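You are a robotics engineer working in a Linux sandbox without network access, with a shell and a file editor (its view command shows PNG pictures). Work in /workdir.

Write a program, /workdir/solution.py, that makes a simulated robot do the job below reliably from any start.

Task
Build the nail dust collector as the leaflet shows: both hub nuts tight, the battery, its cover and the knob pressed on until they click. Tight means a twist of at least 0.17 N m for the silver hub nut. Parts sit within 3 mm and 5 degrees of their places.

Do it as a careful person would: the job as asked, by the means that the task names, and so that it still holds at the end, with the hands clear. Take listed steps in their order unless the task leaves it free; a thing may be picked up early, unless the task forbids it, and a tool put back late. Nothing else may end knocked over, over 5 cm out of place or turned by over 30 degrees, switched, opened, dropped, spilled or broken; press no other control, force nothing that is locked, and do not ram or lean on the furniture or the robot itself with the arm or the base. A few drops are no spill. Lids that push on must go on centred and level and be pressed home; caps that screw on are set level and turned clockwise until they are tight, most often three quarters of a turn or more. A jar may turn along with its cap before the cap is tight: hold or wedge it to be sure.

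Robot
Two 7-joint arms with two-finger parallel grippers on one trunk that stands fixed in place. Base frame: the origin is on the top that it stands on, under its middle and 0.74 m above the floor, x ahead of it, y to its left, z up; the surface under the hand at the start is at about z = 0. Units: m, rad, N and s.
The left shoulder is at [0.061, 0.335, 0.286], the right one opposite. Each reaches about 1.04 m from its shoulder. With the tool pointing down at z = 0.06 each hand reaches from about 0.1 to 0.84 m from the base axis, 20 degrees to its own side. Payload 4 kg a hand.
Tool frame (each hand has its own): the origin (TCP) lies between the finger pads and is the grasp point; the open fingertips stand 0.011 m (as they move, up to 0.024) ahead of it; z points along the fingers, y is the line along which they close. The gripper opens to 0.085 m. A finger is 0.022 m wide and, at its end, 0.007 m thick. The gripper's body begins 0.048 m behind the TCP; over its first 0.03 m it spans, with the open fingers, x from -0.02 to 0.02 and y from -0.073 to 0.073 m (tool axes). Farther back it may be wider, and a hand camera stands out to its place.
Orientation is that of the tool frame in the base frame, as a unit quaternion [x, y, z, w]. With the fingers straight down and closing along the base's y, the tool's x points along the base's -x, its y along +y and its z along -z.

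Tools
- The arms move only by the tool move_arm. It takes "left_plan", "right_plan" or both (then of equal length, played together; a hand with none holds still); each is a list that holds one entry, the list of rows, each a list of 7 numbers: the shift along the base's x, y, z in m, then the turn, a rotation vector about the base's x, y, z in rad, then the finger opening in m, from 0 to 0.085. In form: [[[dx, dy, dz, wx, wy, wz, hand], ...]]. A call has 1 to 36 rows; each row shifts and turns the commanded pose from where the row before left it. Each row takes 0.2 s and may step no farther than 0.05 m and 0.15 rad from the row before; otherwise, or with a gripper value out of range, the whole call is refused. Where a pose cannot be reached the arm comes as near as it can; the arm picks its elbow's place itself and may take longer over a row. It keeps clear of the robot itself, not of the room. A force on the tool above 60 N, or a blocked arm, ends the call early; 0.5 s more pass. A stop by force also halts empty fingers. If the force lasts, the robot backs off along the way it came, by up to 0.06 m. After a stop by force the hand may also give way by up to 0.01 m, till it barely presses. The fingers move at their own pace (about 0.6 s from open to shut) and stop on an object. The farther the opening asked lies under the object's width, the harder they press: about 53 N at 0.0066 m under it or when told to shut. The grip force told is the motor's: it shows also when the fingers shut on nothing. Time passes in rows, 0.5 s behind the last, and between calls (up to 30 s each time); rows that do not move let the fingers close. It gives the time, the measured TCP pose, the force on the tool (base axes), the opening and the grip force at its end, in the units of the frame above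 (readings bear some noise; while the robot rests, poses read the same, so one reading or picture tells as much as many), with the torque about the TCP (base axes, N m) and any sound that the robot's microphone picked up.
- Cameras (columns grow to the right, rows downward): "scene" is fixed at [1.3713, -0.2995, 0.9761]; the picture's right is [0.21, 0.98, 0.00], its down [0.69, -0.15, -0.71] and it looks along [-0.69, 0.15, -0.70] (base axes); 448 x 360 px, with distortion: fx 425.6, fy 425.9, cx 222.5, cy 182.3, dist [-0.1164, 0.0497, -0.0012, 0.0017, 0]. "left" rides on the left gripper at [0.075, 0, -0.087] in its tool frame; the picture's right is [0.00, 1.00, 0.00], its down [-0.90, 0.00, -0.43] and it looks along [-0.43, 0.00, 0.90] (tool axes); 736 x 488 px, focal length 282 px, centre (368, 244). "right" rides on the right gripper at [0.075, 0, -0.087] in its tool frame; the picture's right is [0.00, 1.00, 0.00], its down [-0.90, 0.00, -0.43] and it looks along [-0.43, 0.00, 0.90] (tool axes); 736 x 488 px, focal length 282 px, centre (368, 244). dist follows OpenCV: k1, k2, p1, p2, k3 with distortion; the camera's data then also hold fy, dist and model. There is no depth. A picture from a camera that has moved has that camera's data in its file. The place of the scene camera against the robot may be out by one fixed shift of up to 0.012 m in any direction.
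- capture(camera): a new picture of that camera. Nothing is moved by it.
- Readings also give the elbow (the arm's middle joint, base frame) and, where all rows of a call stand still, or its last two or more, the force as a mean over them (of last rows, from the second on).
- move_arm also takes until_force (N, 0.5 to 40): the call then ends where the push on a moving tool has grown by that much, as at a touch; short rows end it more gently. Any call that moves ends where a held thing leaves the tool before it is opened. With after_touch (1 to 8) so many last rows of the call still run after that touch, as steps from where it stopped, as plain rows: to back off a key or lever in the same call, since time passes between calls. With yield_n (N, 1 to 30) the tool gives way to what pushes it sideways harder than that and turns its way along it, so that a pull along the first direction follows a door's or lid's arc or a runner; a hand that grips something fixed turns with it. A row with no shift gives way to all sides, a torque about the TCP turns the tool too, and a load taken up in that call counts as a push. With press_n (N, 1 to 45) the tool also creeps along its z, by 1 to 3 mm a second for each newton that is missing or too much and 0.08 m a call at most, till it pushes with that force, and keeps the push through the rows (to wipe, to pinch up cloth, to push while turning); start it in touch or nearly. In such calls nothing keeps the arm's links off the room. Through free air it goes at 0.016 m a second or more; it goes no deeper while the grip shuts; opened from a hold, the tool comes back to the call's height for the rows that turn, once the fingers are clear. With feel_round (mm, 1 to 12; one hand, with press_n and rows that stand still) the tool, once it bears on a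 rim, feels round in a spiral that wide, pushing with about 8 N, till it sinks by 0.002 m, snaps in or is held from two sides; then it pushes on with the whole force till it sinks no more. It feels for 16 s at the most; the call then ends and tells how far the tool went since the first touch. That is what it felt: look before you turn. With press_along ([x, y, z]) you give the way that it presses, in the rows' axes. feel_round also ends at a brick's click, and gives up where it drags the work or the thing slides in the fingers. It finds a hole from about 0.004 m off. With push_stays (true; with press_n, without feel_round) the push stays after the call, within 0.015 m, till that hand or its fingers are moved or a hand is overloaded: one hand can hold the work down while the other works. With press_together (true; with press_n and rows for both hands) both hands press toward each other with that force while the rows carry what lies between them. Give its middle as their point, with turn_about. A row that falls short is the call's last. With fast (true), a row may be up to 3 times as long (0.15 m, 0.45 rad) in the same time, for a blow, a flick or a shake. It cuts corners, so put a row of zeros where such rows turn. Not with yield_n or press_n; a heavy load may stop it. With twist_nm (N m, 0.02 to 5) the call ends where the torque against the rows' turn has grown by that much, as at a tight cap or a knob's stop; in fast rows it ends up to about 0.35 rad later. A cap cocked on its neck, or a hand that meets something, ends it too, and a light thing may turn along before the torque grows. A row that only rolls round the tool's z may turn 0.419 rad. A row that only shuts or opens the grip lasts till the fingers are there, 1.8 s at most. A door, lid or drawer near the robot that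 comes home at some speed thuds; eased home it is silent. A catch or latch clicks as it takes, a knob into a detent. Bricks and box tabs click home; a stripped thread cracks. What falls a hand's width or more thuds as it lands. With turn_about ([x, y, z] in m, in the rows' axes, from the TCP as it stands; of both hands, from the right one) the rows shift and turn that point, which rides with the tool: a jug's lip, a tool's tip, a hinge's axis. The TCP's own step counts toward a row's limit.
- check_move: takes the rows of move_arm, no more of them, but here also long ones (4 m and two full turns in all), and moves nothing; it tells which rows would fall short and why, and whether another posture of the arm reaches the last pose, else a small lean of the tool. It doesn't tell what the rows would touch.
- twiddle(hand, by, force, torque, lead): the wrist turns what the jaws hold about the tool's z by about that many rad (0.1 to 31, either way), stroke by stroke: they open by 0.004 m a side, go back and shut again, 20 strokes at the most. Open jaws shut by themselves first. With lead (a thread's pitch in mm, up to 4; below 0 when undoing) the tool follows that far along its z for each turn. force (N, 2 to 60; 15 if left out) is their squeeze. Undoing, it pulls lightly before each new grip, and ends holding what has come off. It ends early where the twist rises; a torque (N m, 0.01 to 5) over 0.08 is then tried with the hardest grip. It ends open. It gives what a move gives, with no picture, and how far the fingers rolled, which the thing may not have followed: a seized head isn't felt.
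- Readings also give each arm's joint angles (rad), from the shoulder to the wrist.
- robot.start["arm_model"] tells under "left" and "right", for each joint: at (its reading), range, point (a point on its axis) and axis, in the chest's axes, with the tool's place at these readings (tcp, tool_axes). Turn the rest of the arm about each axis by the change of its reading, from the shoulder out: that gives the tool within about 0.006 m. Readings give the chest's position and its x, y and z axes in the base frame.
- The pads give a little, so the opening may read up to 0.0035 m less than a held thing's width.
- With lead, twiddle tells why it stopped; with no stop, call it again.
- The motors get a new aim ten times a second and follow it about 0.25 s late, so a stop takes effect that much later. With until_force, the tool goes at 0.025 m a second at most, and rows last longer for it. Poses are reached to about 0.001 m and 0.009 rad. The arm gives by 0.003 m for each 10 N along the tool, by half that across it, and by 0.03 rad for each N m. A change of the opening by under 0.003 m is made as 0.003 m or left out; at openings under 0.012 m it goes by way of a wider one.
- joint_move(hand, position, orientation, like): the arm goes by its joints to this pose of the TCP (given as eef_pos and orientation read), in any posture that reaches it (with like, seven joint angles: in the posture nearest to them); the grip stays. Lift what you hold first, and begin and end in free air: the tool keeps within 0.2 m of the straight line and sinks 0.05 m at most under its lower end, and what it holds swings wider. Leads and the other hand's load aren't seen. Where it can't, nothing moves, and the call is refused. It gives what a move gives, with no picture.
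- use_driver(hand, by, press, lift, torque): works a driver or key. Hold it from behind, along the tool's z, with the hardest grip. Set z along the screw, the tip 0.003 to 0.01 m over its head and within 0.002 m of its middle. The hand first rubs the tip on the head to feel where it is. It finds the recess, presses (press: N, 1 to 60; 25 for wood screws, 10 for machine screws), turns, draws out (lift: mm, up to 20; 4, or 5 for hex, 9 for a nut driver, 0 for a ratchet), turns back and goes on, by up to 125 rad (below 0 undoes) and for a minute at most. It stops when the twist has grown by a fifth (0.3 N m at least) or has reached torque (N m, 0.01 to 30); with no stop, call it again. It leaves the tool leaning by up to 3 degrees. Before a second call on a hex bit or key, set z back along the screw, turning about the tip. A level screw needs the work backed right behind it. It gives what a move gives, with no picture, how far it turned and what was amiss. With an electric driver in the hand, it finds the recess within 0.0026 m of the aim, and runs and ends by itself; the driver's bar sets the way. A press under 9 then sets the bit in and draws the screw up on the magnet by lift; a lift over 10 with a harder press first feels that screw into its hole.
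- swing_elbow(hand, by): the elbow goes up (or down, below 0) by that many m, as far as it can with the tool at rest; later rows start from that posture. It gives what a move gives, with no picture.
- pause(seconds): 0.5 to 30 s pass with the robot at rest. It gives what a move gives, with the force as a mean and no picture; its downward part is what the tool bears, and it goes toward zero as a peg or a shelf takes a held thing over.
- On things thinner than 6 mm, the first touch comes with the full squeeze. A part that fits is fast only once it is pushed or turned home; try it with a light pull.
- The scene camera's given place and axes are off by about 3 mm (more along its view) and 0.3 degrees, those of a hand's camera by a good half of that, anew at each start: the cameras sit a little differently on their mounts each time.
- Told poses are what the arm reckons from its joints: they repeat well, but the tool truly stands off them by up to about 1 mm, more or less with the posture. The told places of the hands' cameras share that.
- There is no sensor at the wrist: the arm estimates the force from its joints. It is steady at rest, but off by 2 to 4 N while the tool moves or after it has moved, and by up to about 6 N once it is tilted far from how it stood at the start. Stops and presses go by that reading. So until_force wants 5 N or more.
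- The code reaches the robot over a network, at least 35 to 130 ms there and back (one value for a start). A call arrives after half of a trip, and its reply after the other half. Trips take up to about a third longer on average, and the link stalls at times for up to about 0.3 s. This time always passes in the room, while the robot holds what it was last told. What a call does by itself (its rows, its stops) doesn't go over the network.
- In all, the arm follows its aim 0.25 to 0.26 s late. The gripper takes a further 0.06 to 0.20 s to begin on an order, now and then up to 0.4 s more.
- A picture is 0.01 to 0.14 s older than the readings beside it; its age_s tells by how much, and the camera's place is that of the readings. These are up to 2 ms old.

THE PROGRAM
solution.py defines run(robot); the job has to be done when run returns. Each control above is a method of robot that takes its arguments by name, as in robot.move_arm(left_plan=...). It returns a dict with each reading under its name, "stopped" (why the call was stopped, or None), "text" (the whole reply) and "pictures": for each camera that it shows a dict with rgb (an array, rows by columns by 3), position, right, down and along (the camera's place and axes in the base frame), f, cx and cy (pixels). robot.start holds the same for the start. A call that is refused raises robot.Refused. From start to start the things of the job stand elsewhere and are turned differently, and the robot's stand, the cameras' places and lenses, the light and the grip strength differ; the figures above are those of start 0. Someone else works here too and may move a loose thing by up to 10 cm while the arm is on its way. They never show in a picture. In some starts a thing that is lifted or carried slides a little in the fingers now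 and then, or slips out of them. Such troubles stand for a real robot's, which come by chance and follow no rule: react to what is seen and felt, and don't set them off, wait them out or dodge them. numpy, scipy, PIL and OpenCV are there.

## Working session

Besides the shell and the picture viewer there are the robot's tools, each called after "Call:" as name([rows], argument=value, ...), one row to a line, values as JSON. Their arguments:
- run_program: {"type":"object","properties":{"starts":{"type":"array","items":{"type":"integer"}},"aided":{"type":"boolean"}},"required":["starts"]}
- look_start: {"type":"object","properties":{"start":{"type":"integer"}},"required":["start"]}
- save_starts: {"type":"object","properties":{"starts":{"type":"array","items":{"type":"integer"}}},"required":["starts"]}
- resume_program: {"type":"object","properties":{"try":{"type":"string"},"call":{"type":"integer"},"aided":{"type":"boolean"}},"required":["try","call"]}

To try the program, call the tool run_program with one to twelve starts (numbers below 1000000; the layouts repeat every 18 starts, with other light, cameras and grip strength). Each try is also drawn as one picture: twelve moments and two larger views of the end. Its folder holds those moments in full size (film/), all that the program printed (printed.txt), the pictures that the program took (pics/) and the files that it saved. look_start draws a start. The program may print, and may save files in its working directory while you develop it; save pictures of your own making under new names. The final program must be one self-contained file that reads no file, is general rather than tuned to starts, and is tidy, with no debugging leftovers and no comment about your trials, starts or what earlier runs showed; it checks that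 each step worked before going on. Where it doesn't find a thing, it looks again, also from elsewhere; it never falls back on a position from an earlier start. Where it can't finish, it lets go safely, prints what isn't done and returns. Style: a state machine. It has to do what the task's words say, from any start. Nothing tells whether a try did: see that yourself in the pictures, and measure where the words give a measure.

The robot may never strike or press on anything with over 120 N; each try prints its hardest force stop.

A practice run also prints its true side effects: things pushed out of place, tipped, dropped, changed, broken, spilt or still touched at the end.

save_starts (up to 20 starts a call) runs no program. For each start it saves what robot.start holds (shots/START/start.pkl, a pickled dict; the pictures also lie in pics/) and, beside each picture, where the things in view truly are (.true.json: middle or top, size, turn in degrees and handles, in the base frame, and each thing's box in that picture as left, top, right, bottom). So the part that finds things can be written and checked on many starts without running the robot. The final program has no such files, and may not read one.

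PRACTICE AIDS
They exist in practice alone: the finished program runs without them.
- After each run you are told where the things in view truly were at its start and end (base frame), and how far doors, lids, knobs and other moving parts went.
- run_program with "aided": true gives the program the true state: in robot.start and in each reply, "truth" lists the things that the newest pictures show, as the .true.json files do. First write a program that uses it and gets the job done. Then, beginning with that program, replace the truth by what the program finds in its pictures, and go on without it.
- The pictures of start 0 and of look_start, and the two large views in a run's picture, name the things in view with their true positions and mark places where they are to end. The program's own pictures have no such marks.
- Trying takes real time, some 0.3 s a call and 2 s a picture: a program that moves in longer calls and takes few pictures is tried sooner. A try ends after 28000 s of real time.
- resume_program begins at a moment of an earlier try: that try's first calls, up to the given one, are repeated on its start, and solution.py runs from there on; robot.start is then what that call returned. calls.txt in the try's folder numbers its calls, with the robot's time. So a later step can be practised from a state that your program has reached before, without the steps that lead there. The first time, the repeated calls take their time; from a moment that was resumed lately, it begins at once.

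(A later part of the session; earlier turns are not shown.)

```bash
cd /workdir && ls && wc -l src/*.py && cat build.sh && cat src/geom.py src/kit.py
```

```text
build.sh
devtail.py
dv.py
ed.py
final.py
pics
rep.sh
runs
shots
slips.py
solution.py
src
src_old1
src_old2
src_old3
start0
t.py
t2.py
t3.py
t4.py
t5.py
t6.py
v
vt.py
x1.py
x2.py
x3.py
x4.py
x5.py
x6.py
x7.py
x8.py
xh.py
xlib.py
  139 src/arm.py
  120 src/geom.py
  444 src/job.py
  159 src/kit.py
   89 src/plan.py
  160 src/search.py
  163 src/vision.py
 1274 total
#!/bin/bash
# build.sh [final | dev [python lines to append]]
cd /workdir
cat src/geom.py src/kit.py src/vision.py src/search.py src/arm.py src/plan.py src/job.py > final.py
if [ "$1" = final ]; then cp final.py solution.py; else cat final.py devtail.py > solution.py; echo "$2" >> solution.py; fi
python -c "import solution" && wc -l final.py
import copy
from collections import Counter

import cv2
import numpy as np
from scipy.spatial.transform import Rotation

MM = 0.001
DEG = np.pi / 180
UP = np.array([0.0, 0.0, 1.0])


# ---------------------------------------------------------------- geometry

def wrap(angle, period=2 * np.pi):
    return (angle + period / 2) % period - period / 2


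def turn(rotvec):
    return Rotation.from_rotvec(rotvec).as_matrix()


def rotvec_of(matrix):
    return Rotation.from_matrix(matrix).as_rotvec()


def frame(position=(0, 0, 0), axes=None):
    pose = np.eye(4)
    pose[:3, 3] = position
    if axes is not None:
        pose[:3, :3] = axes
    return pose


def level(x, y, z, yaw=0.0):
    return frame((x, y, z), turn(yaw * UP))


def inverse(pose):
    return frame(-pose[:3, :3].T @ pose[:3, 3], pose[:3, :3].T)


def apply(pose, points):
    return np.asarray(points) @ pose[:3, :3].T + pose[:3, 3]


def shifted(pose, shift):
    return frame(pose[:3, 3] + shift, pose[:3, :3])


def at_height(pose, z):
    return shifted(pose, (z - pose[2, 3]) * UP)


def yaw_of(pose):
    return np.arctan2(pose[1, 0] - pose[0, 1], pose[0, 0] + pose[1, 1])


def tilt_of(pose):
    return np.arccos(np.clip(pose[2, 2], -1, 1))


def gap_between(a, b):
    return np.linalg.norm(a[:2, 3] - b[:2, 3])


def is_near(a, b, distance, angle):
    between = inverse(a) @ b
    return np.linalg.norm(between[:3, 3]) < distance and np.linalg.norm(rotvec_of(between[:3, :3])) < angle


def rounded_distance(x, y, block):
    """Signed distance from the outline of a block, in its plane."""
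    cx, cy, width, depth, radius = block[:5]
    a = np.abs(x - cx) - width / 2 + radius
    b = np.abs(y - cy) - depth / 2 + radius
    return np.hypot(np.maximum(a, 0), np.maximum(b, 0)) + np.minimum(np.maximum(a, b), 0) - radius


def rounded_outline(cx, cy, width, depth, radius, z, spacing):
    """Evenly spaced points and their tangents, anticlockwise round a rounded rectangle."""
    half = np.array([width / 2 - radius, depth / 2 - radius])
    points, tangents = [], []
    for side, signs in enumerate(((1, 1), (-1, 1), (-1, -1), (1, -1))):
        start = side * np.pi / 2
        corner = half * signs
        count = int(round(radius * np.pi / 2 / spacing))
        count = max(count, 4) if half.max() < 1e-6 else count
        for angle in start + (np.arange(count) + 0.5) / max(count, 1) * np.pi / 2:
            points.append(corner + radius * np.array([np.cos(angle), np.sin(angle)]))
            tangents.append([-np.sin(angle), np.cos(angle)])
        outward = np.array([-np.sin(start), np.cos(start)])
        along = np.array([-outward[1], outward[0]])
        length = 2 * half[side % 2]
        count = int(round(length / spacing))
        for travel in (np.arange(count) + 0.5) / max(count, 1) * length:
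            points.append(corner + radius * outward + travel * along)
            tangents.append(along)
    points, tangents = np.array(points), np.array(tangents)
    return np.c_[points + (cx, cy), np.full(len(points), z)], np.c_[tangents, np.zeros(len(points))]


def hidden(points, eye, blocks, margin):
    """Which points are screened from the eye by upright blocks, all given in one frame."""
    ray = eye - points
    ray[np.abs(ray) < 1e-9] = 1e-9
    screened = np.zeros(len(points), bool)
    for block in blocks:
        cx, cy, width, depth, _, bottom, top = block
        low = np.array([cx - width / 2, cy - depth / 2, bottom]) - margin
        high = np.array([cx + width / 2, cy + depth / 2, top]) + margin
        a, b = (low - points) / ray, (high - points) / ray
        enter = np.maximum(np.minimum(a, b).max(1), 0)
        leave = np.minimum(np.maximum(a, b).min(1), 1)
        hit = np.flatnonzero((enter < leave) & ~screened)
        steps = enter[hit, None] + (leave - enter)[hit, None] * np.linspace(0.02, 0.98, 9)
        x, y = (points[hit, k, None] + steps * ray[hit, k, None] for k in (0, 1))
        screened[hit] = (rounded_distance(x, y, block) < margin).any(1)
    return screened


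# ---------------------------------------------------------------- the kit

BOARD_TOP = 8 * MM
BOARD = np.array([0, -62, 650, 340, 20]) * MM


class Shape:
    """A part's model, given in mm with the origin in the middle of its underside.

    An outline is (x, y, width, depth, corner radius, z, weight), a block is (x, y, width, depth,
    corner radius, bottom, top). Blocks screen the view; with the bulk they are what a finger can hit.
    The face shows the part's colour; the mark is a stretch of its axis, from one height to another,
    that stands out from the face. A grip is (x, y, fingertip height, heading, width, cost).
    The clarity is the share of the outlines that shows against the part's own colour.
    """

    def __init__(self, name, period, outlines, blocks, face, colour, grips=(), bulk=(), mark=None, clarity=1.0):
        self.name, self.period, self.colour, self.grips, self.clarity = name, period * DEG, colour, grips, clarity
        self.blocks = np.array(blocks, float) * MM
        self.solids = np.array([*blocks, *bulk], float) * MM
        self.height = outlines[0][5] * MM
        self.top = self.blocks[:, 6].max()
        self.radius = np.hypot(*outlines[0][2:4]) / 2 * MM if period else outlines[0][2] / 2 * MM
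        spacing = np.clip(self.radius / 25, 1 * MM, 2.5 * MM)
        traced = [rounded_outline(*np.array(outline[:6], float) * MM, spacing) for outline in outlines]
        self.points = np.vstack([points for points, _ in traced])
        self.tangents = np.vstack([tangents for _, tangents in traced])
        self.weights = np.concatenate([np.full(len(t[0]), float(o[6])) for t, o in zip(traced, outlines)])
        self.face = np.vstack([rounded_outline(*np.array(ring, float) * MM, 2 * spacing)[0] for ring in face])
        self.mark = None if mark is None else np.linspace(*mark, 9)[:, None] * MM * UP
        self.footprint = traced[0][0] * (1, 1, 0)

    def turned_like(self, pose, other):
        """Of the poses that look the same for this shape, the one that is turned most like another."""
        spin = wrap(yaw_of(other) - yaw_of(pose))
        return pose @ level(0, 0, 0, spin - wrap(spin, self.period) if self.period else spin)

    def with_part(self, part, seat, weight):
        """This shape with a part fixed to it, whose outlines count by the weight."""
        whole = copy.copy(self)
        offset = np.r_[seat[:2], 0, 0, 0, seat[2], seat[2]]
        whole.blocks = np.vstack([self.blocks, part.blocks + offset])
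        whole.solids = np.vstack([self.solids, part.solids + offset])
        whole.points = np.vstack([self.points, part.points + seat])
        whole.tangents = np.vstack([self.tangents, part.tangents])
        whole.weights = np.r_[self.weights, weight * part.weights]
        return whole


def disc(diameter, *rest):
    return (0, 0, diameter, diameter, diameter / 2) + rest


BASE = Shape(
    "base", 360,
    [(0, 0, 200, 196, 12, 24.5, 1)]
    + [(x, 5, 35.2, 35.2, 3, 26, 0.7) for x in (-44.5, 44.5)] + [(-40, -72, 67.2, 33.2, 3, 26, 0.7)]
    + [(x, 5, 32.8, 32.8, 2, 24.7, 1) for x in (-44.5, 44.5)] + [(-40, -72, 64.8, 30.8, 2, 24.7, 1)],
    [(0, 0, 200, 196, 12, 0, 22), (60, -72, 6, 6, 3, 26, 37)]
    + [(x, 76, 9.4, 9.4, 4.7, 26, 42) for x in (-50, 50)]
    + [(x, y, 8, 8, 0, 26, 34) for x in (-82.5, 82.5) for y in (-33, 43)],
    [(0, 0, 186, 184, 10, 26), (0, 10, 30, 100, 5, 26)], "white",
    bulk=[(0, 0, 200, 196, 12, 0, 26)])
MOTOR = Shape(
    "motor", 90,
    [(0, 0, 32, 32, 3, 25, 0.8), (0, 0, 30.2, 30.2, 2, 26, 0.4), disc(4, 57, 1.5)]
    + [(0, 0, 32, 32, 3, z, 0.6) for z in (19.4, 6.4, 1)],
    [(0, 0, 32, 32, 3, 1, 25), disc(5.6, 25, 56)],
    [(0, 0, 24, 24, 3, 26), (0, 0, 16, 16, 3, 26)], "black",
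    [(0, 0, 17.5, 0, 32, 0)], mark=(31, 56))
IMPELLER = Shape(
    "impeller", 0,
    [disc(72, 2, 0.5), disc(20, 19.7, 1), disc(6.4, 20, 1)],
    [disc(20, 0, 19.5), disc(72, 0, 2)],
    [disc(14, 20), disc(40, 2), disc(60, 2)], "teal",
    [(0, 0, 11, 0, 20, 0)], [disc(72, 0, 9)])
NUT = Shape(
    "hub nut", 0,
    [disc(24.4, 12, 1), disc(6.3, 12, 1.5), disc(24, 0, 0.3)],
    [disc(24, 0, 12)],
    [disc(13, 12), disc(18, 12)], "silver",
    [(0, 0, 2.5, 0, 24, 0)], mark=(12, 12))
BATTERY = Shape(
    "battery", 180,
    [(0, 0, 64, 30, 3, 23, 1), (0, 0, 62.4, 28.3, 2, 24, 0.5), (0, 0, 64, 30, 3, 0.6, 0.8)],
    [(0, 0, 64, 30, 3, 1, 23)],
    [(0, 0, 56, 23, 2, 24), (0, 0, 40, 2, 0, 24)], "orange",
    [(0, 0, 12, 0, 30, 0), (0, 0, 12, 90, 64, 1)])
KNOB = Shape(
    "knob", 0,
    [disc(22, 16, 1), disc(23.7, 0, 1)],
    [disc(22, 0, 16), disc(23.7, 0, 3)],
    [disc(4, 16), disc(10, 16), disc(16, 16)], "black",
    [(0, 0, 4, 0, 24, 0)])
COVER = Shape(
    "battery cover", 180,
    [(0, 0, 72, 38, 5, 12.2, 1), (0, 0, 68.5, 34.4, 3.5, 14, 0.5), (0, 0, 72, 38, 5, 0.3, 0.8)],
    [(0, 0, 72, 38, 5, 0, 12.2), (0, 0, 68.5, 34.4, 3.5, 12, 14)],
    [(0, 0, 62, 28, 3, 14), (0, 0, 44, 10, 0, 14)], "pink",
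    [(0, 0, 3.5, 0, 38, 0), (0, 0, 3.5, 90, 72, 1)])
SHROUD = Shape(
    "shroud", 180,
    [(0, 0, 182, 93, 5, 75, 1), (0, 0, 174, 85, 1, 74, 0.7), (0, 0, 4, 85, 0, 66.7, 0.5),
     (0, 0, 182, 93, 5, 0, 1)],
    [(0, y, 174, 4, 0, 0, 74) for y in (-44.5, 44.5)] + [(x, 0, 4, 85, 0, 0, 74) for x in (-89, 89)]
    + [(0, 0, 4, 85, 0, 0, 66.7)],
    [(0, 0, 178, 89, 3, 75), (0, 0, 174, 85, 0, 62)], "pink",
    [(0, 0, 52, 90, 4, 0), (89, 0, 55, 90, 4, 2)] + [(x, 44.5, 55, 0, 4, 1) for x in (-20, 20)])
FILTER = Shape(
    "filter", 180,
    [(0, 0, 83, 83, 3, 12, 1)] + [(x, 0, 36, 76, 0, 12, 1) for x in (-20, 20)] + [(0, 0, 83, 83, 3, 0, 0.5)],
    [(0, 0, 83, 83, 3, 0, 12), (0, 0, 4, 28, 0, 12, 25)],
    [(0, 0, 79.5, 79.5, 1, 12), (0, 0, 0.5, 76, 0, 12)], "blue",
    [(0, 0, 14, 90, 4, 0), (0, 0, 14, 0, 28, 2)])
GRILLE = Shape(
    "grille", 180,
    [(0, 0, 182, 93, 6, 8.3, 1), (0, 0, 165.6, 76.6, 0, 8.3, 0.8)],
    [(0, 0, 182, 93, 6, 6, 8.3), (0, 0, 172, 83, 2, 0, 6), (0, 0, 6, 32, 0, 8, 20)],
    [(0, 0, 174, 85, 3, 8.3)], "steel",
    [(0, 0, 10, 90, 6, 0), (0, 0, 10, 0, 32, 2)])
REST = Shape(
    "wrist rest", 180,
    [(0, 0, 160, 34, 12, 72, 1), (0, 0, 156, 30.4, 11, 76.6, 0.4), (0, 0, 145.8, 20, 9, 80, 1),
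     (0, 0, 158, 34, 10, 0, 1)],
    [(0, 0, 160, 34, 12, 20, 72), (0, 0, 158, 34, 10, 0, 20), (0, 0, 145.8, 20, 9, 72, 80)],
    [(0, 0, 150, 25, 10, 78), (0, 0, 130, 8, 3, 80)], "maroon",
    [(0, 0, 68, 0, 34, 0)], clarity=0.8)


class Step:
    """A step of the leaflet. Places and the heights of the part's underside are in mm on the base.

    The part meets its guides at entry, goes down to stop in the fingers and ends at home. Its
    outlines then help to place later parts, by a weight that is low where it sits loosely.
    """

    def __init__(self, shape, x, y, entry, stop, home, finish=None, push=10, weight=0.5):
        self.shape, self.finish, self.push, self.weight = shape, finish, push, weight
        self.seat = np.array([x, y, home]) * MM
        self.entry, self.stop = entry * MM, stop * MM

    def place(self, base, pose, height):
        """The pose over the seat that a part reaches from its own with the least turn."""
        return self.shape.turned_like(base @ level(*self.seat[:2], height), pose)


FANS = (-44.5, 44.5)
STEPS = (
    [Step(MOTOR, x, 5, 26, 12, 12) for x in FANS]
    + [Step(IMPELLER, x, 5, 69, 38, 38) for x in FANS]
    + [Step(NUT, x, 5, 69, 64, 58, "screw") for x in FANS]
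    + [Step(BATTERY, -40, -72, 26, 19, 12, "click", push=22),
       Step(KNOB, 60, -72, 37, 27, 26, "click"),
       Step(COVER, -40, -72, 36, 27, 26, "click"),
       Step(SHROUD, 0, 5, 34, 26, 26, weight=1.0)]
    + [Step(FILTER, x, 5, 101, 74, 74, weight=0.02) for x in FANS]
    + [Step(GRILLE, 0, 5, 101, 95, 95, weight=0.1),
       Step(REST, 0, 76, 42, 37.5, 26, "sink")])
```

```bash
cd /workdir && cat src/vision.py src/search.py
```

```text
# ---------------------------------------------------------------- pictures

GAZE = turn((0, -13 * DEG, 0)) @ UP


def fingertip_lead(opening):
    """How far the fingertips stand ahead of the TCP; they swing on an arc."""
    return np.sqrt(0.0574 ** 2 - (opening / 2 - 0.006) ** 2) - 0.0334


def gripper_blocks(opening):
    tip, half = fingertip_lead(opening), opening / 2
    blocks = [(0, 0, 0.07, 0.07, 0.01, -0.12, -0.061)]
    for side in (-1, 1):
        blocks.append((0, side * (half + 0.0035), 0.022, 0.007, 0, tip - 0.04, tip - 0.001))
        blocks.append((0, side * (half + 0.012), 0.018, 0.012, 0, tip - 0.05, tip - 0.007))
        blocks.append((0, side * (half + 0.022), 0.036, 0.038, 0, -0.08, tip - 0.048))
        blocks.append((0, side * 0.05, 0.03, 0.04, 0, -0.1, tip - 0.064))
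    return blocks


class View:
    """A hand camera's picture with the pose of the tool that took it."""

    def __init__(self, picture, tool, mount, opening):
        self.image = np.asarray(picture["rgb"], np.float32)
        self.focal = float(picture["f"])
        self.centre = np.array([picture["cx"], picture["cy"]], float) - 0.5
        self.tool, self.mount, self.opening = tool, mount, opening

    @property
    def camera(self):
        return self.tool @ self.mount

    def project(self, points):
        local = apply(inverse(self.camera), points)
        return self.focal * local[:, :2] / np.maximum(local[:, 2:], 1e-3) + self.centre, local

    def middle(self, height):
        """The point at a height that the open part of the picture is centred on."""
        ray = self.tool[:3, :3] @ GAZE
        return self.camera[:3, 3] + ray * (height - self.camera[2, 3]) / min(ray[2], -0.3)

    def sample(self, pixels):
        pixels = np.asarray(pixels, np.float32)
        return cv2.remap(self.image, pixels[..., 0], pixels[..., 1], cv2.INTER_CUBIC,
                         borderMode=cv2.BORDER_REPLICATE)

    def sees(self, points, others=()):
        """Which points are in the frame and screened neither by the gripper nor by other things."""
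        pixels, local = self.project(points)
        size = np.array(self.image.shape[1::-1])
        seen = (local[:, 2] > 0.02) & (pixels > 4).all(1) & (pixels < size - 5).all(1)
        eye = self.camera[:3, 3]
        rays = (points - eye) / np.linalg.norm(points - eye, axis=1, keepdims=True)
        near = [(shape.blocks, pose) for shape, pose in others if np.linalg.norm(
            np.cross(rays, pose[:3, 3] - eye), axis=1).min(initial=1.0) < np.hypot(shape.radius, shape.top)]
        for blocks, pose in [(gripper_blocks(self.opening), self.tool)] + near:
            into = inverse(pose)
            seen[seen] = ~hidden(apply(into, points[seen]), apply(into, eye), blocks, 1.5 * MM)
        return seen


class EdgeSearch:
    """The picture's edges that lie across the outline of a shape at a supposed pose."""

    def __init__(self, view, shape, pose, others, reach):
        self.view = view
        eye = apply(inverse(pose), view.camera[:3, 3])
        keep = ~hidden(shape.points, eye, shape.blocks, -0.2 * MM)
        keep[keep] = view.sees(apply(pose, shape.points[keep]), others)
        self.index = np.flatnonzero(keep)
        self.points, self.weights = shape.points[keep], shape.weights[keep]
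        if len(self.points) == 0:
            return
        self.pixels, _ = view.project(apply(pose, self.points))
        along = view.project(apply(pose, self.points + 0.1 * MM * shape.tangents[keep]))[0] - self.pixels
        along /= np.linalg.norm(along, axis=1, keepdims=True) + 1e-12
        self.normals = along[:, ::-1] * (1, -1)
        offsets = np.arange(-np.ceil(reach) - 1, np.ceil(reach) + 1.25, 0.5)
        across = self.pixels[:, None] + offsets[None, :, None] * self.normals[:, None]
        profile = np.mean([view.sample(across + k * along[:, None]) for k in (-1.4, -0.7, 0, 0.7, 1.4)], 0)
        slope = np.sqrt(((profile[:, 2:] - profile[:, :-2]) ** 2).mean(2))
        before, here, after = slope[:, :-2], slope[:, 1:-1], slope[:, 2:]
        strongest = cv2.dilate(slope, np.ones((1, 11), np.uint8))[:, 1:-1]
        peak = (here > before) & (here >= after)
        self.offsets = offsets[2:-2] + 0.25 * peak * (after - before) / np.maximum(2 * here - before - after, 1e-6)
        self.strengths = peak * here ** 2 / (here ** 2 + 6.0 ** 2) * (here / (strongest + 1e-6)) ** 2

    def match(self, pose, spread):
        """Per outline point: the miss in pixels, its weight, and its change with a shift in camera axes."""
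        pixels, local = self.view.project(apply(pose, self.points))
        misses = self.offsets - ((pixels - self.pixels) * self.normals).sum(1)[:, None]
        claims = self.strengths * np.exp(-0.5 * (misses / spread) ** 2)
        total = claims.sum(1)
        miss = (claims * misses).sum(1) / (total + 1e-9)
        slope = np.c_[self.normals, -(self.normals * local[:, :2]).sum(1) / local[:, 2]]
        return miss, self.weights * total / (total + 0.2), slope * self.view.focal / local[:, 2:], local

    def support(self, pose):
        """The share of the visible outline that lies on an edge."""
        pixels, _ = self.view.project(apply(pose, self.points))
        misses = self.offsets - ((pixels - self.pixels) * self.normals).sum(1)[:, None]
        return (np.sqrt(self.strengths) * np.exp(-0.5 * (misses / 0.8) ** 2)).max(1) @ self.weights


RESTING = np.array([50 * MM, 50 * MM, 0.01 * MM, 0.01 * DEG, 0.01 * DEG, 30 * DEG])
LEANING = np.array([20 * MM, 20 * MM, 6 * MM, 8 * DEG, 8 * DEG, 20 * DEG])


def fit(views, shape, pose, slack=RESTING, others=(), reach=6.0, pivot=None, mount_slack=None):
    """Move a shape until its outlines lie on the edges of the views; gives the pose and its support.

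    slack tells how readily the pose strays along and about the axes of a pivot fixed to the shape.
    With mount_slack, the camera's place on the gripper is fitted along with it and written into the views.
    """
    pivot = frame(shape.height * UP) if pivot is None else pivot
    first_pose, first_mount, into_pivot = pose, views[0].mount, inverse(pivot)
    stiffness = np.r_[slack[:5], slack[5] if shape.period else 1e-7, mount_slack or [1e-7] * 6] ** -2.0
    for spread in np.geomspace(reach / 2, 0.6, 2 + int(reach // 2)):
        searches = [EdgeSearch(view, shape, pose, others, 2.5 * spread + 1) for view in views]
        searches = [search for search in searches if len(search.points) >= 8]
        if not searches:
            return pose, 0.0
        for _ in range(4):
            strayed = [inverse(first_pose @ pivot) @ pose @ pivot, inverse(first_mount) @ views[0].mount]
            strayed = np.concatenate([np.r_[s[:3, 3], rotvec_of(s[:3, :3])] for s in strayed])
            normal, pull = np.diag(stiffness), -stiffness * strayed
            for search in searches:
                miss, weight, slope, local = search.match(pose, spread)
                own = slope @ (search.view.camera[:3, :3].T @ (pose @ pivot)[:3, :3])
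                rows = np.c_[own, np.cross(apply(into_pivot, search.points), own), -slope, -np.cross(local, slope)]
                weight = weight / (1.0 + spread ** 2)
                normal += rows.T @ (rows * weight[:, None])
                pull += rows.T @ (weight * miss)
            step = np.linalg.solve(normal, pull)
            pose = pose @ pivot @ frame(step[:3], turn(step[3:6])) @ into_pivot
            if mount_slack:
                mount = views[0].mount @ frame(step[6:9], turn(step[9:]))
                for view in views:
                    view.mount = mount
    return pose, sum(s.support(pose) for s in searches) / sum(s.weights.sum() for s in searches) / shape.clarity


PADS = frame((0, 0, 15 * MM))


def fit_held(view, shape, last, reach=2):
    """Fit a part's pose in the tool's frame; it can slide along the pads and swing between them."""
    slack = np.array([0.5 * MM, 0.15 * MM, 0.7 * MM, 0.1 * DEG, 1.2 * DEG, 0.2 * DEG])
    pose, support = fit([view], shape, view.tool @ last, slack, reach=reach, pivot=inverse(last) @ PADS)
    return inverse(view.tool) @ pose, support


def find_held(view, shape, last):
    """A held part's pose and support; it counts as unmoved unless it fits clearly better elsewhere."""
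    still = fit_held(view, shape, last)
    slips = [PADS @ frame((x * MM, 0, z * MM), turn((0, swing * DEG, 0))) @ inverse(PADS) @ last
             for x in (-2.5, 0, 2.5) for z in (0, 2.5, 5, 7.5, 10) for swing in (-8, -4, 0, 4, 8)]
    tries = sorted((fit_held(view, shape, slip, 3.9) for slip in slips), key=lambda entry: -entry[1])
    moved = max((fit_held(view, shape, held) for held, _ in tries[:5]), key=lambda entry: entry[1])
    return moved if moved[1] > still[1] + 0.04 else still

# ---------------------------------------------------------------- finding things

FLOORS = (BOARD_TOP, BOARD_TOP + 26 * MM, 0.0)

# Bounds on log(red / green), log(blue / green) and brightness.
COLOURS = {
    "white": ((-0.14, 0.16), (-0.18, 0.10), (105, 256)),
    "silver": ((-0.14, 0.16), (-0.18, 0.12), (70, 256)),
    "steel": ((-0.14, 0.16), (-0.18, 0.12), (60, 256)),
    "black": ((-0.15, 0.16), (-0.14, 0.14), (10, 150)),
    "teal": ((-9.0, -0.17), (-0.20, 0.20), (25, 240)),
    "orange": ((0.08, 9.0), (-9.0, -0.28), (50, 256)),
    "pink": ((0.04, 0.65), (-0.28, 0.04), (50, 256)),
    "blue": ((-9.0, -0.09), (0.09, 9.0), (40, 256)),
    "maroon": ((0.25, 9.0), (-0.05, 0.5), (20, 190)),
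}


def has_colour(rgb, name):
    rgb = np.maximum(rgb, 1.0)
    values = (np.log(rgb[..., 0] / rgb[..., 1]), np.log(rgb[..., 2] / rgb[..., 1]), rgb.mean(-1))
    return np.all([(low < value) & (value < high) for value, (low, high) in zip(values, COLOURS[name])], 0)


def sight(view, shape, pose, others=()):
    return view.sees(apply(pose, shape.face), others).mean()


def rate(view, shape, pose, others=()):
    """From 0 to 1: how well the outlines, the colour and the mark of a part show at a pose."""
    face = apply(pose, shape.face)
    seen = view.sees(face, others)
    search = EdgeSearch(view, shape, pose, others, 2.5)
    if not seen.any() or len(search.points) < 8:
        return 0.0
    rgb = view.sample(view.project(face[seen])[0][None])[0]
    shade = np.median(rgb.mean(1))
    matching = has_colour(rgb, shape.colour)
    if shape.colour in ("black", "silver"):
        matching &= np.abs(rgb.mean(1) - shade) < 15 + 0.2 * shade
    rating = search.support(pose) / search.weights.sum() / shape.clarity
    rating *= min(1.0, matching.mean() / 0.7, seen.mean() / 0.5)
    if shape.mark is not None and view.sees(apply(pose, shape.mark), others).all():
        contrast = np.abs(view.sample(view.project(apply(pose, shape.mark))[0][None])[0].mean(1) - shade)
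        rating *= np.clip(np.percentile(contrast, 75) / 25, 0.4, 1.0)
    return rating


def free_pixels(view, others, floor):
    """A mask of the picture without the gripper and without the known things that rise above a floor."""
    mask = np.ones(view.image.shape[:2], np.float32)
    solids = [(block, view.tool) for block in gripper_blocks(view.opening + 4 * MM)]
    solids += [(block, pose) for shape, pose in others for block in shape.solids if pose[2, 3] + block[6] > floor + MM]
    for (cx, cy, width, depth, radius, bottom, top), pose in solids:
        ring = [(cx + a * (width / 2 - radius * k), cy + b * (depth / 2 - radius * (1 - k)), z)
                for a in (-1, 1) for b in (-1, 1) for k in (0, 1) for z in (bottom, top)]
        pixels, local = view.project(apply(pose, ring))
        if local[:, 2].max() > 0.02:
            cv2.fillConvexPoly(mask, cv2.convexHull(np.clip(pixels, -5000, 5000).astype(np.int32)), 0)
    return cv2.erode(mask, np.ones((5, 5), np.uint8))


def stamp(points, values, size):
    image = np.zeros((size, size), np.float32)
    cells = np.rint(points + size // 2).astype(int)
    np.add.at(image, (cells[:, 1], cells[:, 0]), values / len(points))
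    return image


def candidates(view, shape, floor, span, others):
    """Rough upright poses on a floor, by matching outline and colour in a top view made of the picture."""
    height = floor + shape.height
    pixel = (view.camera[2, 3] - height) / view.focal
    step = shape.radius / (16 if shape.period else 10)
    fine = int(np.clip(round(step / pixel), 1, 3))
    cells = 2 * int((span + shape.radius) / step)
    ticks = (np.arange(cells * fine) - (fine - 1) / 2) / fine * step
    corner = view.middle(height)[:2] - cells / 2 * step
    xs, ys = np.meshgrid(corner[0] + ticks, corner[1] + ticks)
    pixels, local = view.project(np.c_[xs.ravel(), ys.ravel(), np.full(xs.size, height)])
    pixels[local[:, 2] < 0.02] = -1
    u, v = (np.clip(pixels[:, k], -9, 9999).reshape(xs.shape).astype(np.float32) for k in (0, 1))
    top = cv2.remap(cv2.GaussianBlur(view.image, (0, 0), max(0.3 * step / fine / pixel, 0.3)), u, v, cv2.INTER_LINEAR)
    valid = cv2.erode(cv2.remap(free_pixels(view, others, floor), u, v, cv2.INTER_NEAREST), np.ones((3, 3), np.uint8))

    gx, gy = (cv2.Sobel(top, -1, *order, scale=1 / 8) for order in ((1, 0), (0, 1)))
    scale = valid / ((gx * gx + gy * gy).mean(2) + 5.0 ** 2)
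    cos2, sin2, coloured = (
        cv2.GaussianBlur(cv2.resize(image, (cells, cells), interpolation=cv2.INTER_AREA), (0, 0), 0.6)
        for image in ((gy * gy - gx * gx).mean(2) * scale, -2 * (gx * gy).mean(2) * scale,
                      has_colour(top, shape.colour) * valid))

    flat = np.abs(shape.points[:, 2] - shape.height) < 2.5 * MM
    face = shape.face[np.abs(shape.face[:, 2] - shape.height) < 8 * MM]
    size = 2 * int(shape.radius / step) + 5
    best, best_yaw = np.zeros(cos2.shape, np.float32), np.zeros(cos2.shape)
    for yaw in np.arange(0, max(shape.period, 1e-3), 1.5 * step / shape.radius):
        spin = turn(yaw * UP)[:2, :2].T / step
        outline = shape.points[flat, :2] @ spin
        doubled = 2 * (np.arctan2(shape.tangents[flat, 1], shape.tangents[flat, 0]) + yaw)
        edge = sum(cv2.filter2D(image, -1, stamp(outline, values, size), borderType=cv2.BORDER_CONSTANT)
                   for image, values in ((cos2, np.cos(doubled)), (sin2, np.sin(doubled))))
        colour = cv2.filter2D(coloured, -1, stamp(face[:, :2] @ spin, 1.0, size), borderType=cv2.BORDER_CONSTANT)
        score = edge * (0.1 + colour)
        best_yaw[score > best] = yaw
        best = np.maximum(best, score)

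    least = max(0.4 * best.max(), 0.04)
    for _ in range(8):
        row, column = np.unravel_index(best.argmax(), best.shape)
        if best[row, column] < least:
            break
        yield level(corner[0] + column * step, corner[1] + row * step, floor, best_yaw[row, column])
        cv2.circle(best, (int(column), int(row)), size // 5, 0, -1)


def confirm(views, shape, pose, others):
    """The ratings of a pose in the views that have it in sight."""
    ratings = []
    for view in views:
        if sight(view, shape, pose, others) > 0.6:
            fitted = fit([view], shape, pose, others=others, reach=3)[0]
            ratings.append(rate(view, shape, fitted, others) if gap_between(fitted, pose) < 3.5 * MM else 0.0)
    return ratings


def detect(views, shape, floor, span, others=()):
    """Rated poses of a shape that stands on a floor and is none of the other things, the best first."""
    found = []
    for view in views:
        for rough in candidates(view, shape, floor, span, others):
            for yaw in np.arange(4) * np.pi / 2 if shape.period > np.pi else [0]:
                pose = rough @ level(0, 0, 0, yaw)
                reach = np.clip(view.focal * shape.radius / 12 / np.linalg.norm(view.camera[:3, 3] - pose[:3, 3]), 4, 12)
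                pose = fit([view], shape, pose, others=others, reach=reach)[0]
                rating = rate(view, shape, pose, others)
                if rating > 0.35 and not overlaps(shape, pose, others):
                    seconds = confirm([other for other in views if other is not view], shape, pose, others)
                    found.append((np.mean([rating, *seconds]) * (1.0 if seconds else 0.9), pose))
    return sorted(found, key=lambda entry: -entry[0])


def pin_down(views, shape, rough, others):
    """The rating and pose of a part that close views show; it may lean, as over the board's edge."""
    def best(starts, slack):
        poses = [fit(views, shape, start, slack, others, reach=10)[0] for start in starts]
        ratings = [confirm(views, shape, pose, others) for pose in poses]
        return max(((sum(r) / max(len(r), 2), pose) for r, pose in zip(ratings, poses)), key=lambda entry: entry[0])

    middle, lean = frame(shape.height * UP), min(5 * MM / shape.radius, 15 * DEG)
    tilts = [frame(axes=turn((lean * np.cos(way), lean * np.sin(way), 0))) for way in np.arange(6) * np.pi / 3]
    upright = best([at_height(rough, floor) for floor in FLOORS], RESTING)
    leaning = best([rough @ middle @ tilt @ inverse(middle) for tilt in [frame()] + tilts], LEANING)
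    return leaning if leaning[0] > upright[0] + 0.06 else upright


def overlaps(shape, pose, others):
    points = shape.footprint[::3] * np.array([0.8, 0.4, 0.0])[:, None, None]
    return clearance(apply(pose, points.reshape(-1, 3) + 3 * MM * UP), others) < 0
```

```bash
cd /workdir && cat src/arm.py src/plan.py
```

```text
# ---------------------------------------------------------------- the arm

OPEN = 85 * MM
WRIST = 0.31
STILL = np.zeros(6)
FLIP = np.diag([1.0, -1.0, -1.0])
MOUNT = frame((0.075, 0, -0.0875), turn((0, -25.48 * DEG, 0)) @ turn(90 * DEG * UP))


def tool_pose(position, heading, lean=0.0):
    """The tool pointing down with its camera towards the heading, leaning about its closing axis."""
    return frame(position, turn(heading * UP) @ FLIP @ turn((0, lean, 0)))


def heading_and_lean(tool):
    axis = np.cross(-UP, tool[:3, 2])
    size = np.linalg.norm(axis)
    tilt = axis / max(size, 1e-9) * np.arctan2(size, -tool[2, 2])
    upright = turn(-tilt) @ tool[:3, :3]
    return np.arctan2(upright[1, 0], upright[0, 0]), upright.T @ tilt


class Arm:
    """One arm with its gripper and camera."""

    def __init__(self, robot, side):
        self.robot, self.side = robot, side
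        self.sense = 1 if side == "right" else -1
        first_joint = robot.start["arm_model"][side]["point"][0]
        self.shoulder = np.multiply(first_joint, (1, 1, 0)) + robot.start["chest position"]
        self.opening, self.mount, self.sounds = OPEN, MOUNT, ""
        self.read(robot.start)

    def read(self, reply):
        axes = Rotation.from_quat(reply[self.side + "_orientation"]).as_matrix()
        self.tool = frame(reply[self.side + "_eef_pos"], axes)
        self.force = np.array(reply[self.side + "_force"])
        self.width = reply[self.side + "_gripper_width"]
        self.joints = reply[self.side + "_joint angles"]
        self.sounds += str(reply.get("heard") or "")
        return reply

    def view_of(self, reply):
        return View(reply["pictures"][self.side], self.tool, self.mount, self.width)

    def look(self):
        self.read(self.robot.pause(seconds=0.5))
        return self.view_of(self.robot.capture(camera=self.side))

    def wrist(self, tool):
        return tool[:3, 3] - WRIST * tool[:3, 2] - self.shoulder

    def reaches(self, tool, lift=0.0):
        wrist = self.wrist(tool)
        return np.linalg.norm(wrist) > 0.26 and np.linalg.norm(wrist + lift * UP) < 0.712

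    def bearing(self, tool):
        return np.arctan2(*self.wrist(tool)[1::-1])

    def roll(self, tool):
        """The last joint's turn: zero where the camera is on the side away from the shoulder."""
        return wrap(heading_and_lean(tool)[0] - self.bearing(tool))

    def upright(self, position):
        return tool_pose(position, self.bearing(tool_pose(position, 0)))

    def vantage(self, point, distance, roll):
        """A pose from which the camera sees a point; points far off or close by call for a lean."""
        bearing = self.bearing(tool_pose(point, 0))
        to_point = self.mount[:3, 3] + distance * GAZE
        for lean in np.array([0, 10, -10, 20, -20, 30, -30, 40]) * DEG:
            axes = turn(lean * np.array([np.sin(bearing), -np.cos(bearing), 0])) @ turn((bearing + roll) * UP) @ FLIP
            goal = frame(point - axes @ to_point, axes)
            if self.reaches(goal):
                return goal
        return None

    def play(self, steps, **options):
        """Run steps of shift and turn; tells whether they ran to their end."""
        rows = [[*map(float, step), float(self.opening)] for step in steps]
        for first in range(0, len(rows), 36):
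            plan = {self.side + "_plan": [rows[first:first + 36]]}
            if self.read(self.robot.move_arm(**plan, **options))["stopped"]:
                return False
        return True

    def way_to(self, goal, pace):
        """The poses on the way to a goal, turning the way round that the last joint has room for."""
        (heading, lean), (last_heading, last_lean) = heading_and_lean(self.tool), heading_and_lean(goal)
        sweep = wrap(last_heading - heading)
        roll = self.sense * self.joints[6] + sweep - wrap(self.bearing(goal) - self.bearing(self.tool))
        sweep -= 2 * np.pi * np.round(roll / (2 * np.pi))
        shift = goal[:3, 3] - self.tool[:3, 3]
        count = int(1 + max(np.linalg.norm(shift) / pace, np.hypot(sweep, np.linalg.norm(last_lean - lean)) / 0.14))
        return [frame(self.tool[:3, 3] + share * shift,
                      turn((heading + share * sweep) * UP) @ FLIP @ turn(lean + share * (last_lean - lean)))
                for share in np.linspace(0, 1, count + 1)]

    def steps_to(self, goal, pace):
        way = self.way_to(goal, pace)
        return [np.r_[b[:3, 3] - a[:3, 3], rotvec_of(b[:3, :3] @ a[:3, :3].T)] for a, b in zip(way, way[1:])]

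    def move(self, goal, pace=0.04, **options):
        return self.play(self.steps_to(goal, pace), **options)

    def slide(self, shift, pace=0.02, **options):
        count = int(1 + np.linalg.norm(shift) / pace)
        return self.play([np.r_[np.divide(shift, count), 0, 0, 0]] * count, **options)

    def settle(self, goal, tolerance):
        """Close in on a pose in small steps, against the friction of the joints."""
        for gain in (1.0, 0.7, 0.6, 0.5):
            shift, twist = goal[:3, 3] - self.tool[:3, 3], rotvec_of(goal[:3, :3] @ self.tool[:3, :3].T)
            if np.linalg.norm(shift * (1, 1, 0.5)) < tolerance and np.linalg.norm(twist) < 20 * tolerance:
                break
            if not self.play([gain * step for step in self.steps_to(goal, 0.01)] + [STILL] * 2):
                return False
        return True

    def lower(self, goal, force, pace=0.005, beyond=0.0):
        """Go down to a pose, or beyond it, until something resists; tells how far above it that was."""
        for _ in range(4):
            before = self.tool[2, 3]
            self.move(shifted(goal, -beyond * UP), pace, until_force=force)
            if min(self.tool[2, 3] - goal[2, 3], before - self.tool[2, 3]) < 1.5 * MM:
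                break
        return self.tool[2, 3] - goal[2, 3]

    def grip(self, opening):
        self.opening = float(np.clip(opening, 0, OPEN))
        self.play([STILL] * 2)

    def take_posture(self, goal):
        """Go to a pose with the elbow up and the joints near the middle of their ranges."""
        like = [self.sense * self.bearing(goal), 0.5, 0.0, 1.3, 0.0, 1.3, self.sense * self.roll(goal)]
        self.read(self.robot.joint_move(
            hand=self.side, position=goal[:3, 3].tolist(),
            orientation=Rotation.from_matrix(goal[:3, :3]).as_quat().tolist(), like=[float(q) for q in like]))

# ---------------------------------------------------------------- choosing grasps and ways

CAMERA_BLOCK = (0.06, 0, 0.08, 0.06, 0, -0.13, -0.068)


def gripper_points(opening):
    points = []
    for cx, cy, width, depth, _, back, front in gripper_blocks(opening) + [CAMERA_BLOCK]:
        spans = ((cx - width / 2, cx + width / 2), (cy - depth / 2, cy + depth / 2))
        xs, ys = np.meshgrid(*(np.linspace(a, b, 2 + int((b - a) / 0.008)) for a, b in spans))
        points += [np.c_[xs.ravel(), ys.ravel(), np.full(xs.size, z)] for z in (front, (front + back) / 2)]
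    return np.vstack(points)


def offsets(points, obstacles):
    """For each block of the obstacles: how far the points near it lie beside it and above it."""
    for shape, pose in obstacles:
        local = apply(inverse(pose), points)
        local = local[np.hypot(local[:, 0], local[:, 1]) < shape.radius + 0.02]
        for block in shape.solids if len(local) else ():
            yield rounded_distance(local[:, 0], local[:, 1], block), local[:, 2] - block[6]


def clearance(points, obstacles):
    """The least distance from points, and all above them, to things that stand on the board."""
    return min((np.maximum(aside, above).min() for aside, above in offsets(points, obstacles)), default=1.0)


def headroom(points, obstacles):
    """How high points pass over the things that lie near them."""
    return min((above[aside < 15 * MM].min(initial=1.0) for aside, above in offsets(points, obstacles)), default=1.0)


def strain(arm, tool, opening, obstacles):
    """The cost of working at a tool pose; infinite where the arm or the fingers have no room."""
    roll, points = abs(arm.roll(tool)), apply(tool, gripper_points(opening))
    if roll > 2.2 or not arm.reaches(tool, lift=0.07) or points[:, 2].min() < 1 * MM:
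        return np.inf
    room = clearance(points, obstacles)
    folded = max(0, 0.29 - np.linalg.norm(arm.wrist(tool))) / 0.015
    cramped = max(0, 8 * MM - room) / (4 * MM)
    return 0.1 * roll ** 2 + folded ** 2 + cramped ** 2 + 10 * abs(tool[2, 1]) if room > 1 * MM else np.inf


def free_places(arm, shape, board, obstacles):
    """Level poses, turned every way, at the handiest spot of the board that has room for a part."""
    def room(pose):
        outline = apply(pose, shape.footprint[::3])
        inside = -rounded_distance(*apply(inverse(board), outline).T[:2], BOARD).max()
        return -1.0 if overlaps(shape, pose, obstacles) else min(inside, clearance(outline, obstacles), 20 * MM)

    spots = [board @ level(x, y, 0) for x in np.arange(-0.3, 0.31, 0.02) for y in np.arange(-0.2, 0.1, 0.02)]
    spot = max(spots, key=lambda pose: room(pose) - 0.05 * abs(gap_between(pose, frame(arm.shoulder)) - 0.48))
    return [pose for pose in (spot @ level(0, 0, 0, k * np.pi / 4) for k in range(8)) if room(pose) > 5 * MM]


class Grasp:
    """The tool's pose on a part, with the width between the pads there.

    A makeshift grasp may lean steeply, and serves only to stand the part in a handier place.
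    """

    def __init__(self, grip, spin, lean, makeshift):
        x, y, tip, heading, width, cost = grip
        axes = tool_pose((0, 0, 0), heading * DEG, lean)[:3, :3]
        self.width, self.makeshift = width * MM, makeshift
        tips = np.array([x, y, tip + 11 * abs(np.sin(lean))]) * MM
        self.tool = level(0, 0, 0, spin) @ frame(tips - fingertip_lead(self.width) * axes[:, 2], axes)
        self.cost = cost + abs(lean) / (8 * DEG) + 20 * makeshift
        self.ajar = min(self.width + 12 * MM, OPEN)


def plan_grasp(arm, shape, pose, ends, obstacles, makeshift=False):
    """The grasp that best suits both the part's pose and one of those that it may end in, or None."""
    spins = np.arange(0, 2 * np.pi - 1e-6, shape.period or 15 * DEG)
    leans = np.arange(-48, 49, 4) if makeshift else np.arange(-24, 25, 4)
    grasps = [Grasp((x, y, tip, heading + half, width, cost), spin, lean * DEG, makeshift)
              for x, y, tip, heading, width, cost in shape.grips
              for half in ((0, 180) if x or y else (0,)) for spin in spins for lean in leans]
    best, best_cost = None, np.inf
    for grasp in sorted(grasps, key=lambda grasp: grasp.cost):
        cost = grasp.cost
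        for places in ([pose], ends):
            if cost < best_cost:
                cost += min((strain(arm, place @ grasp.tool, grasp.ajar, obstacles) for place in places), default=np.inf)
        if cost < best_cost:
            best, best_cost = grasp, cost
    return best
```

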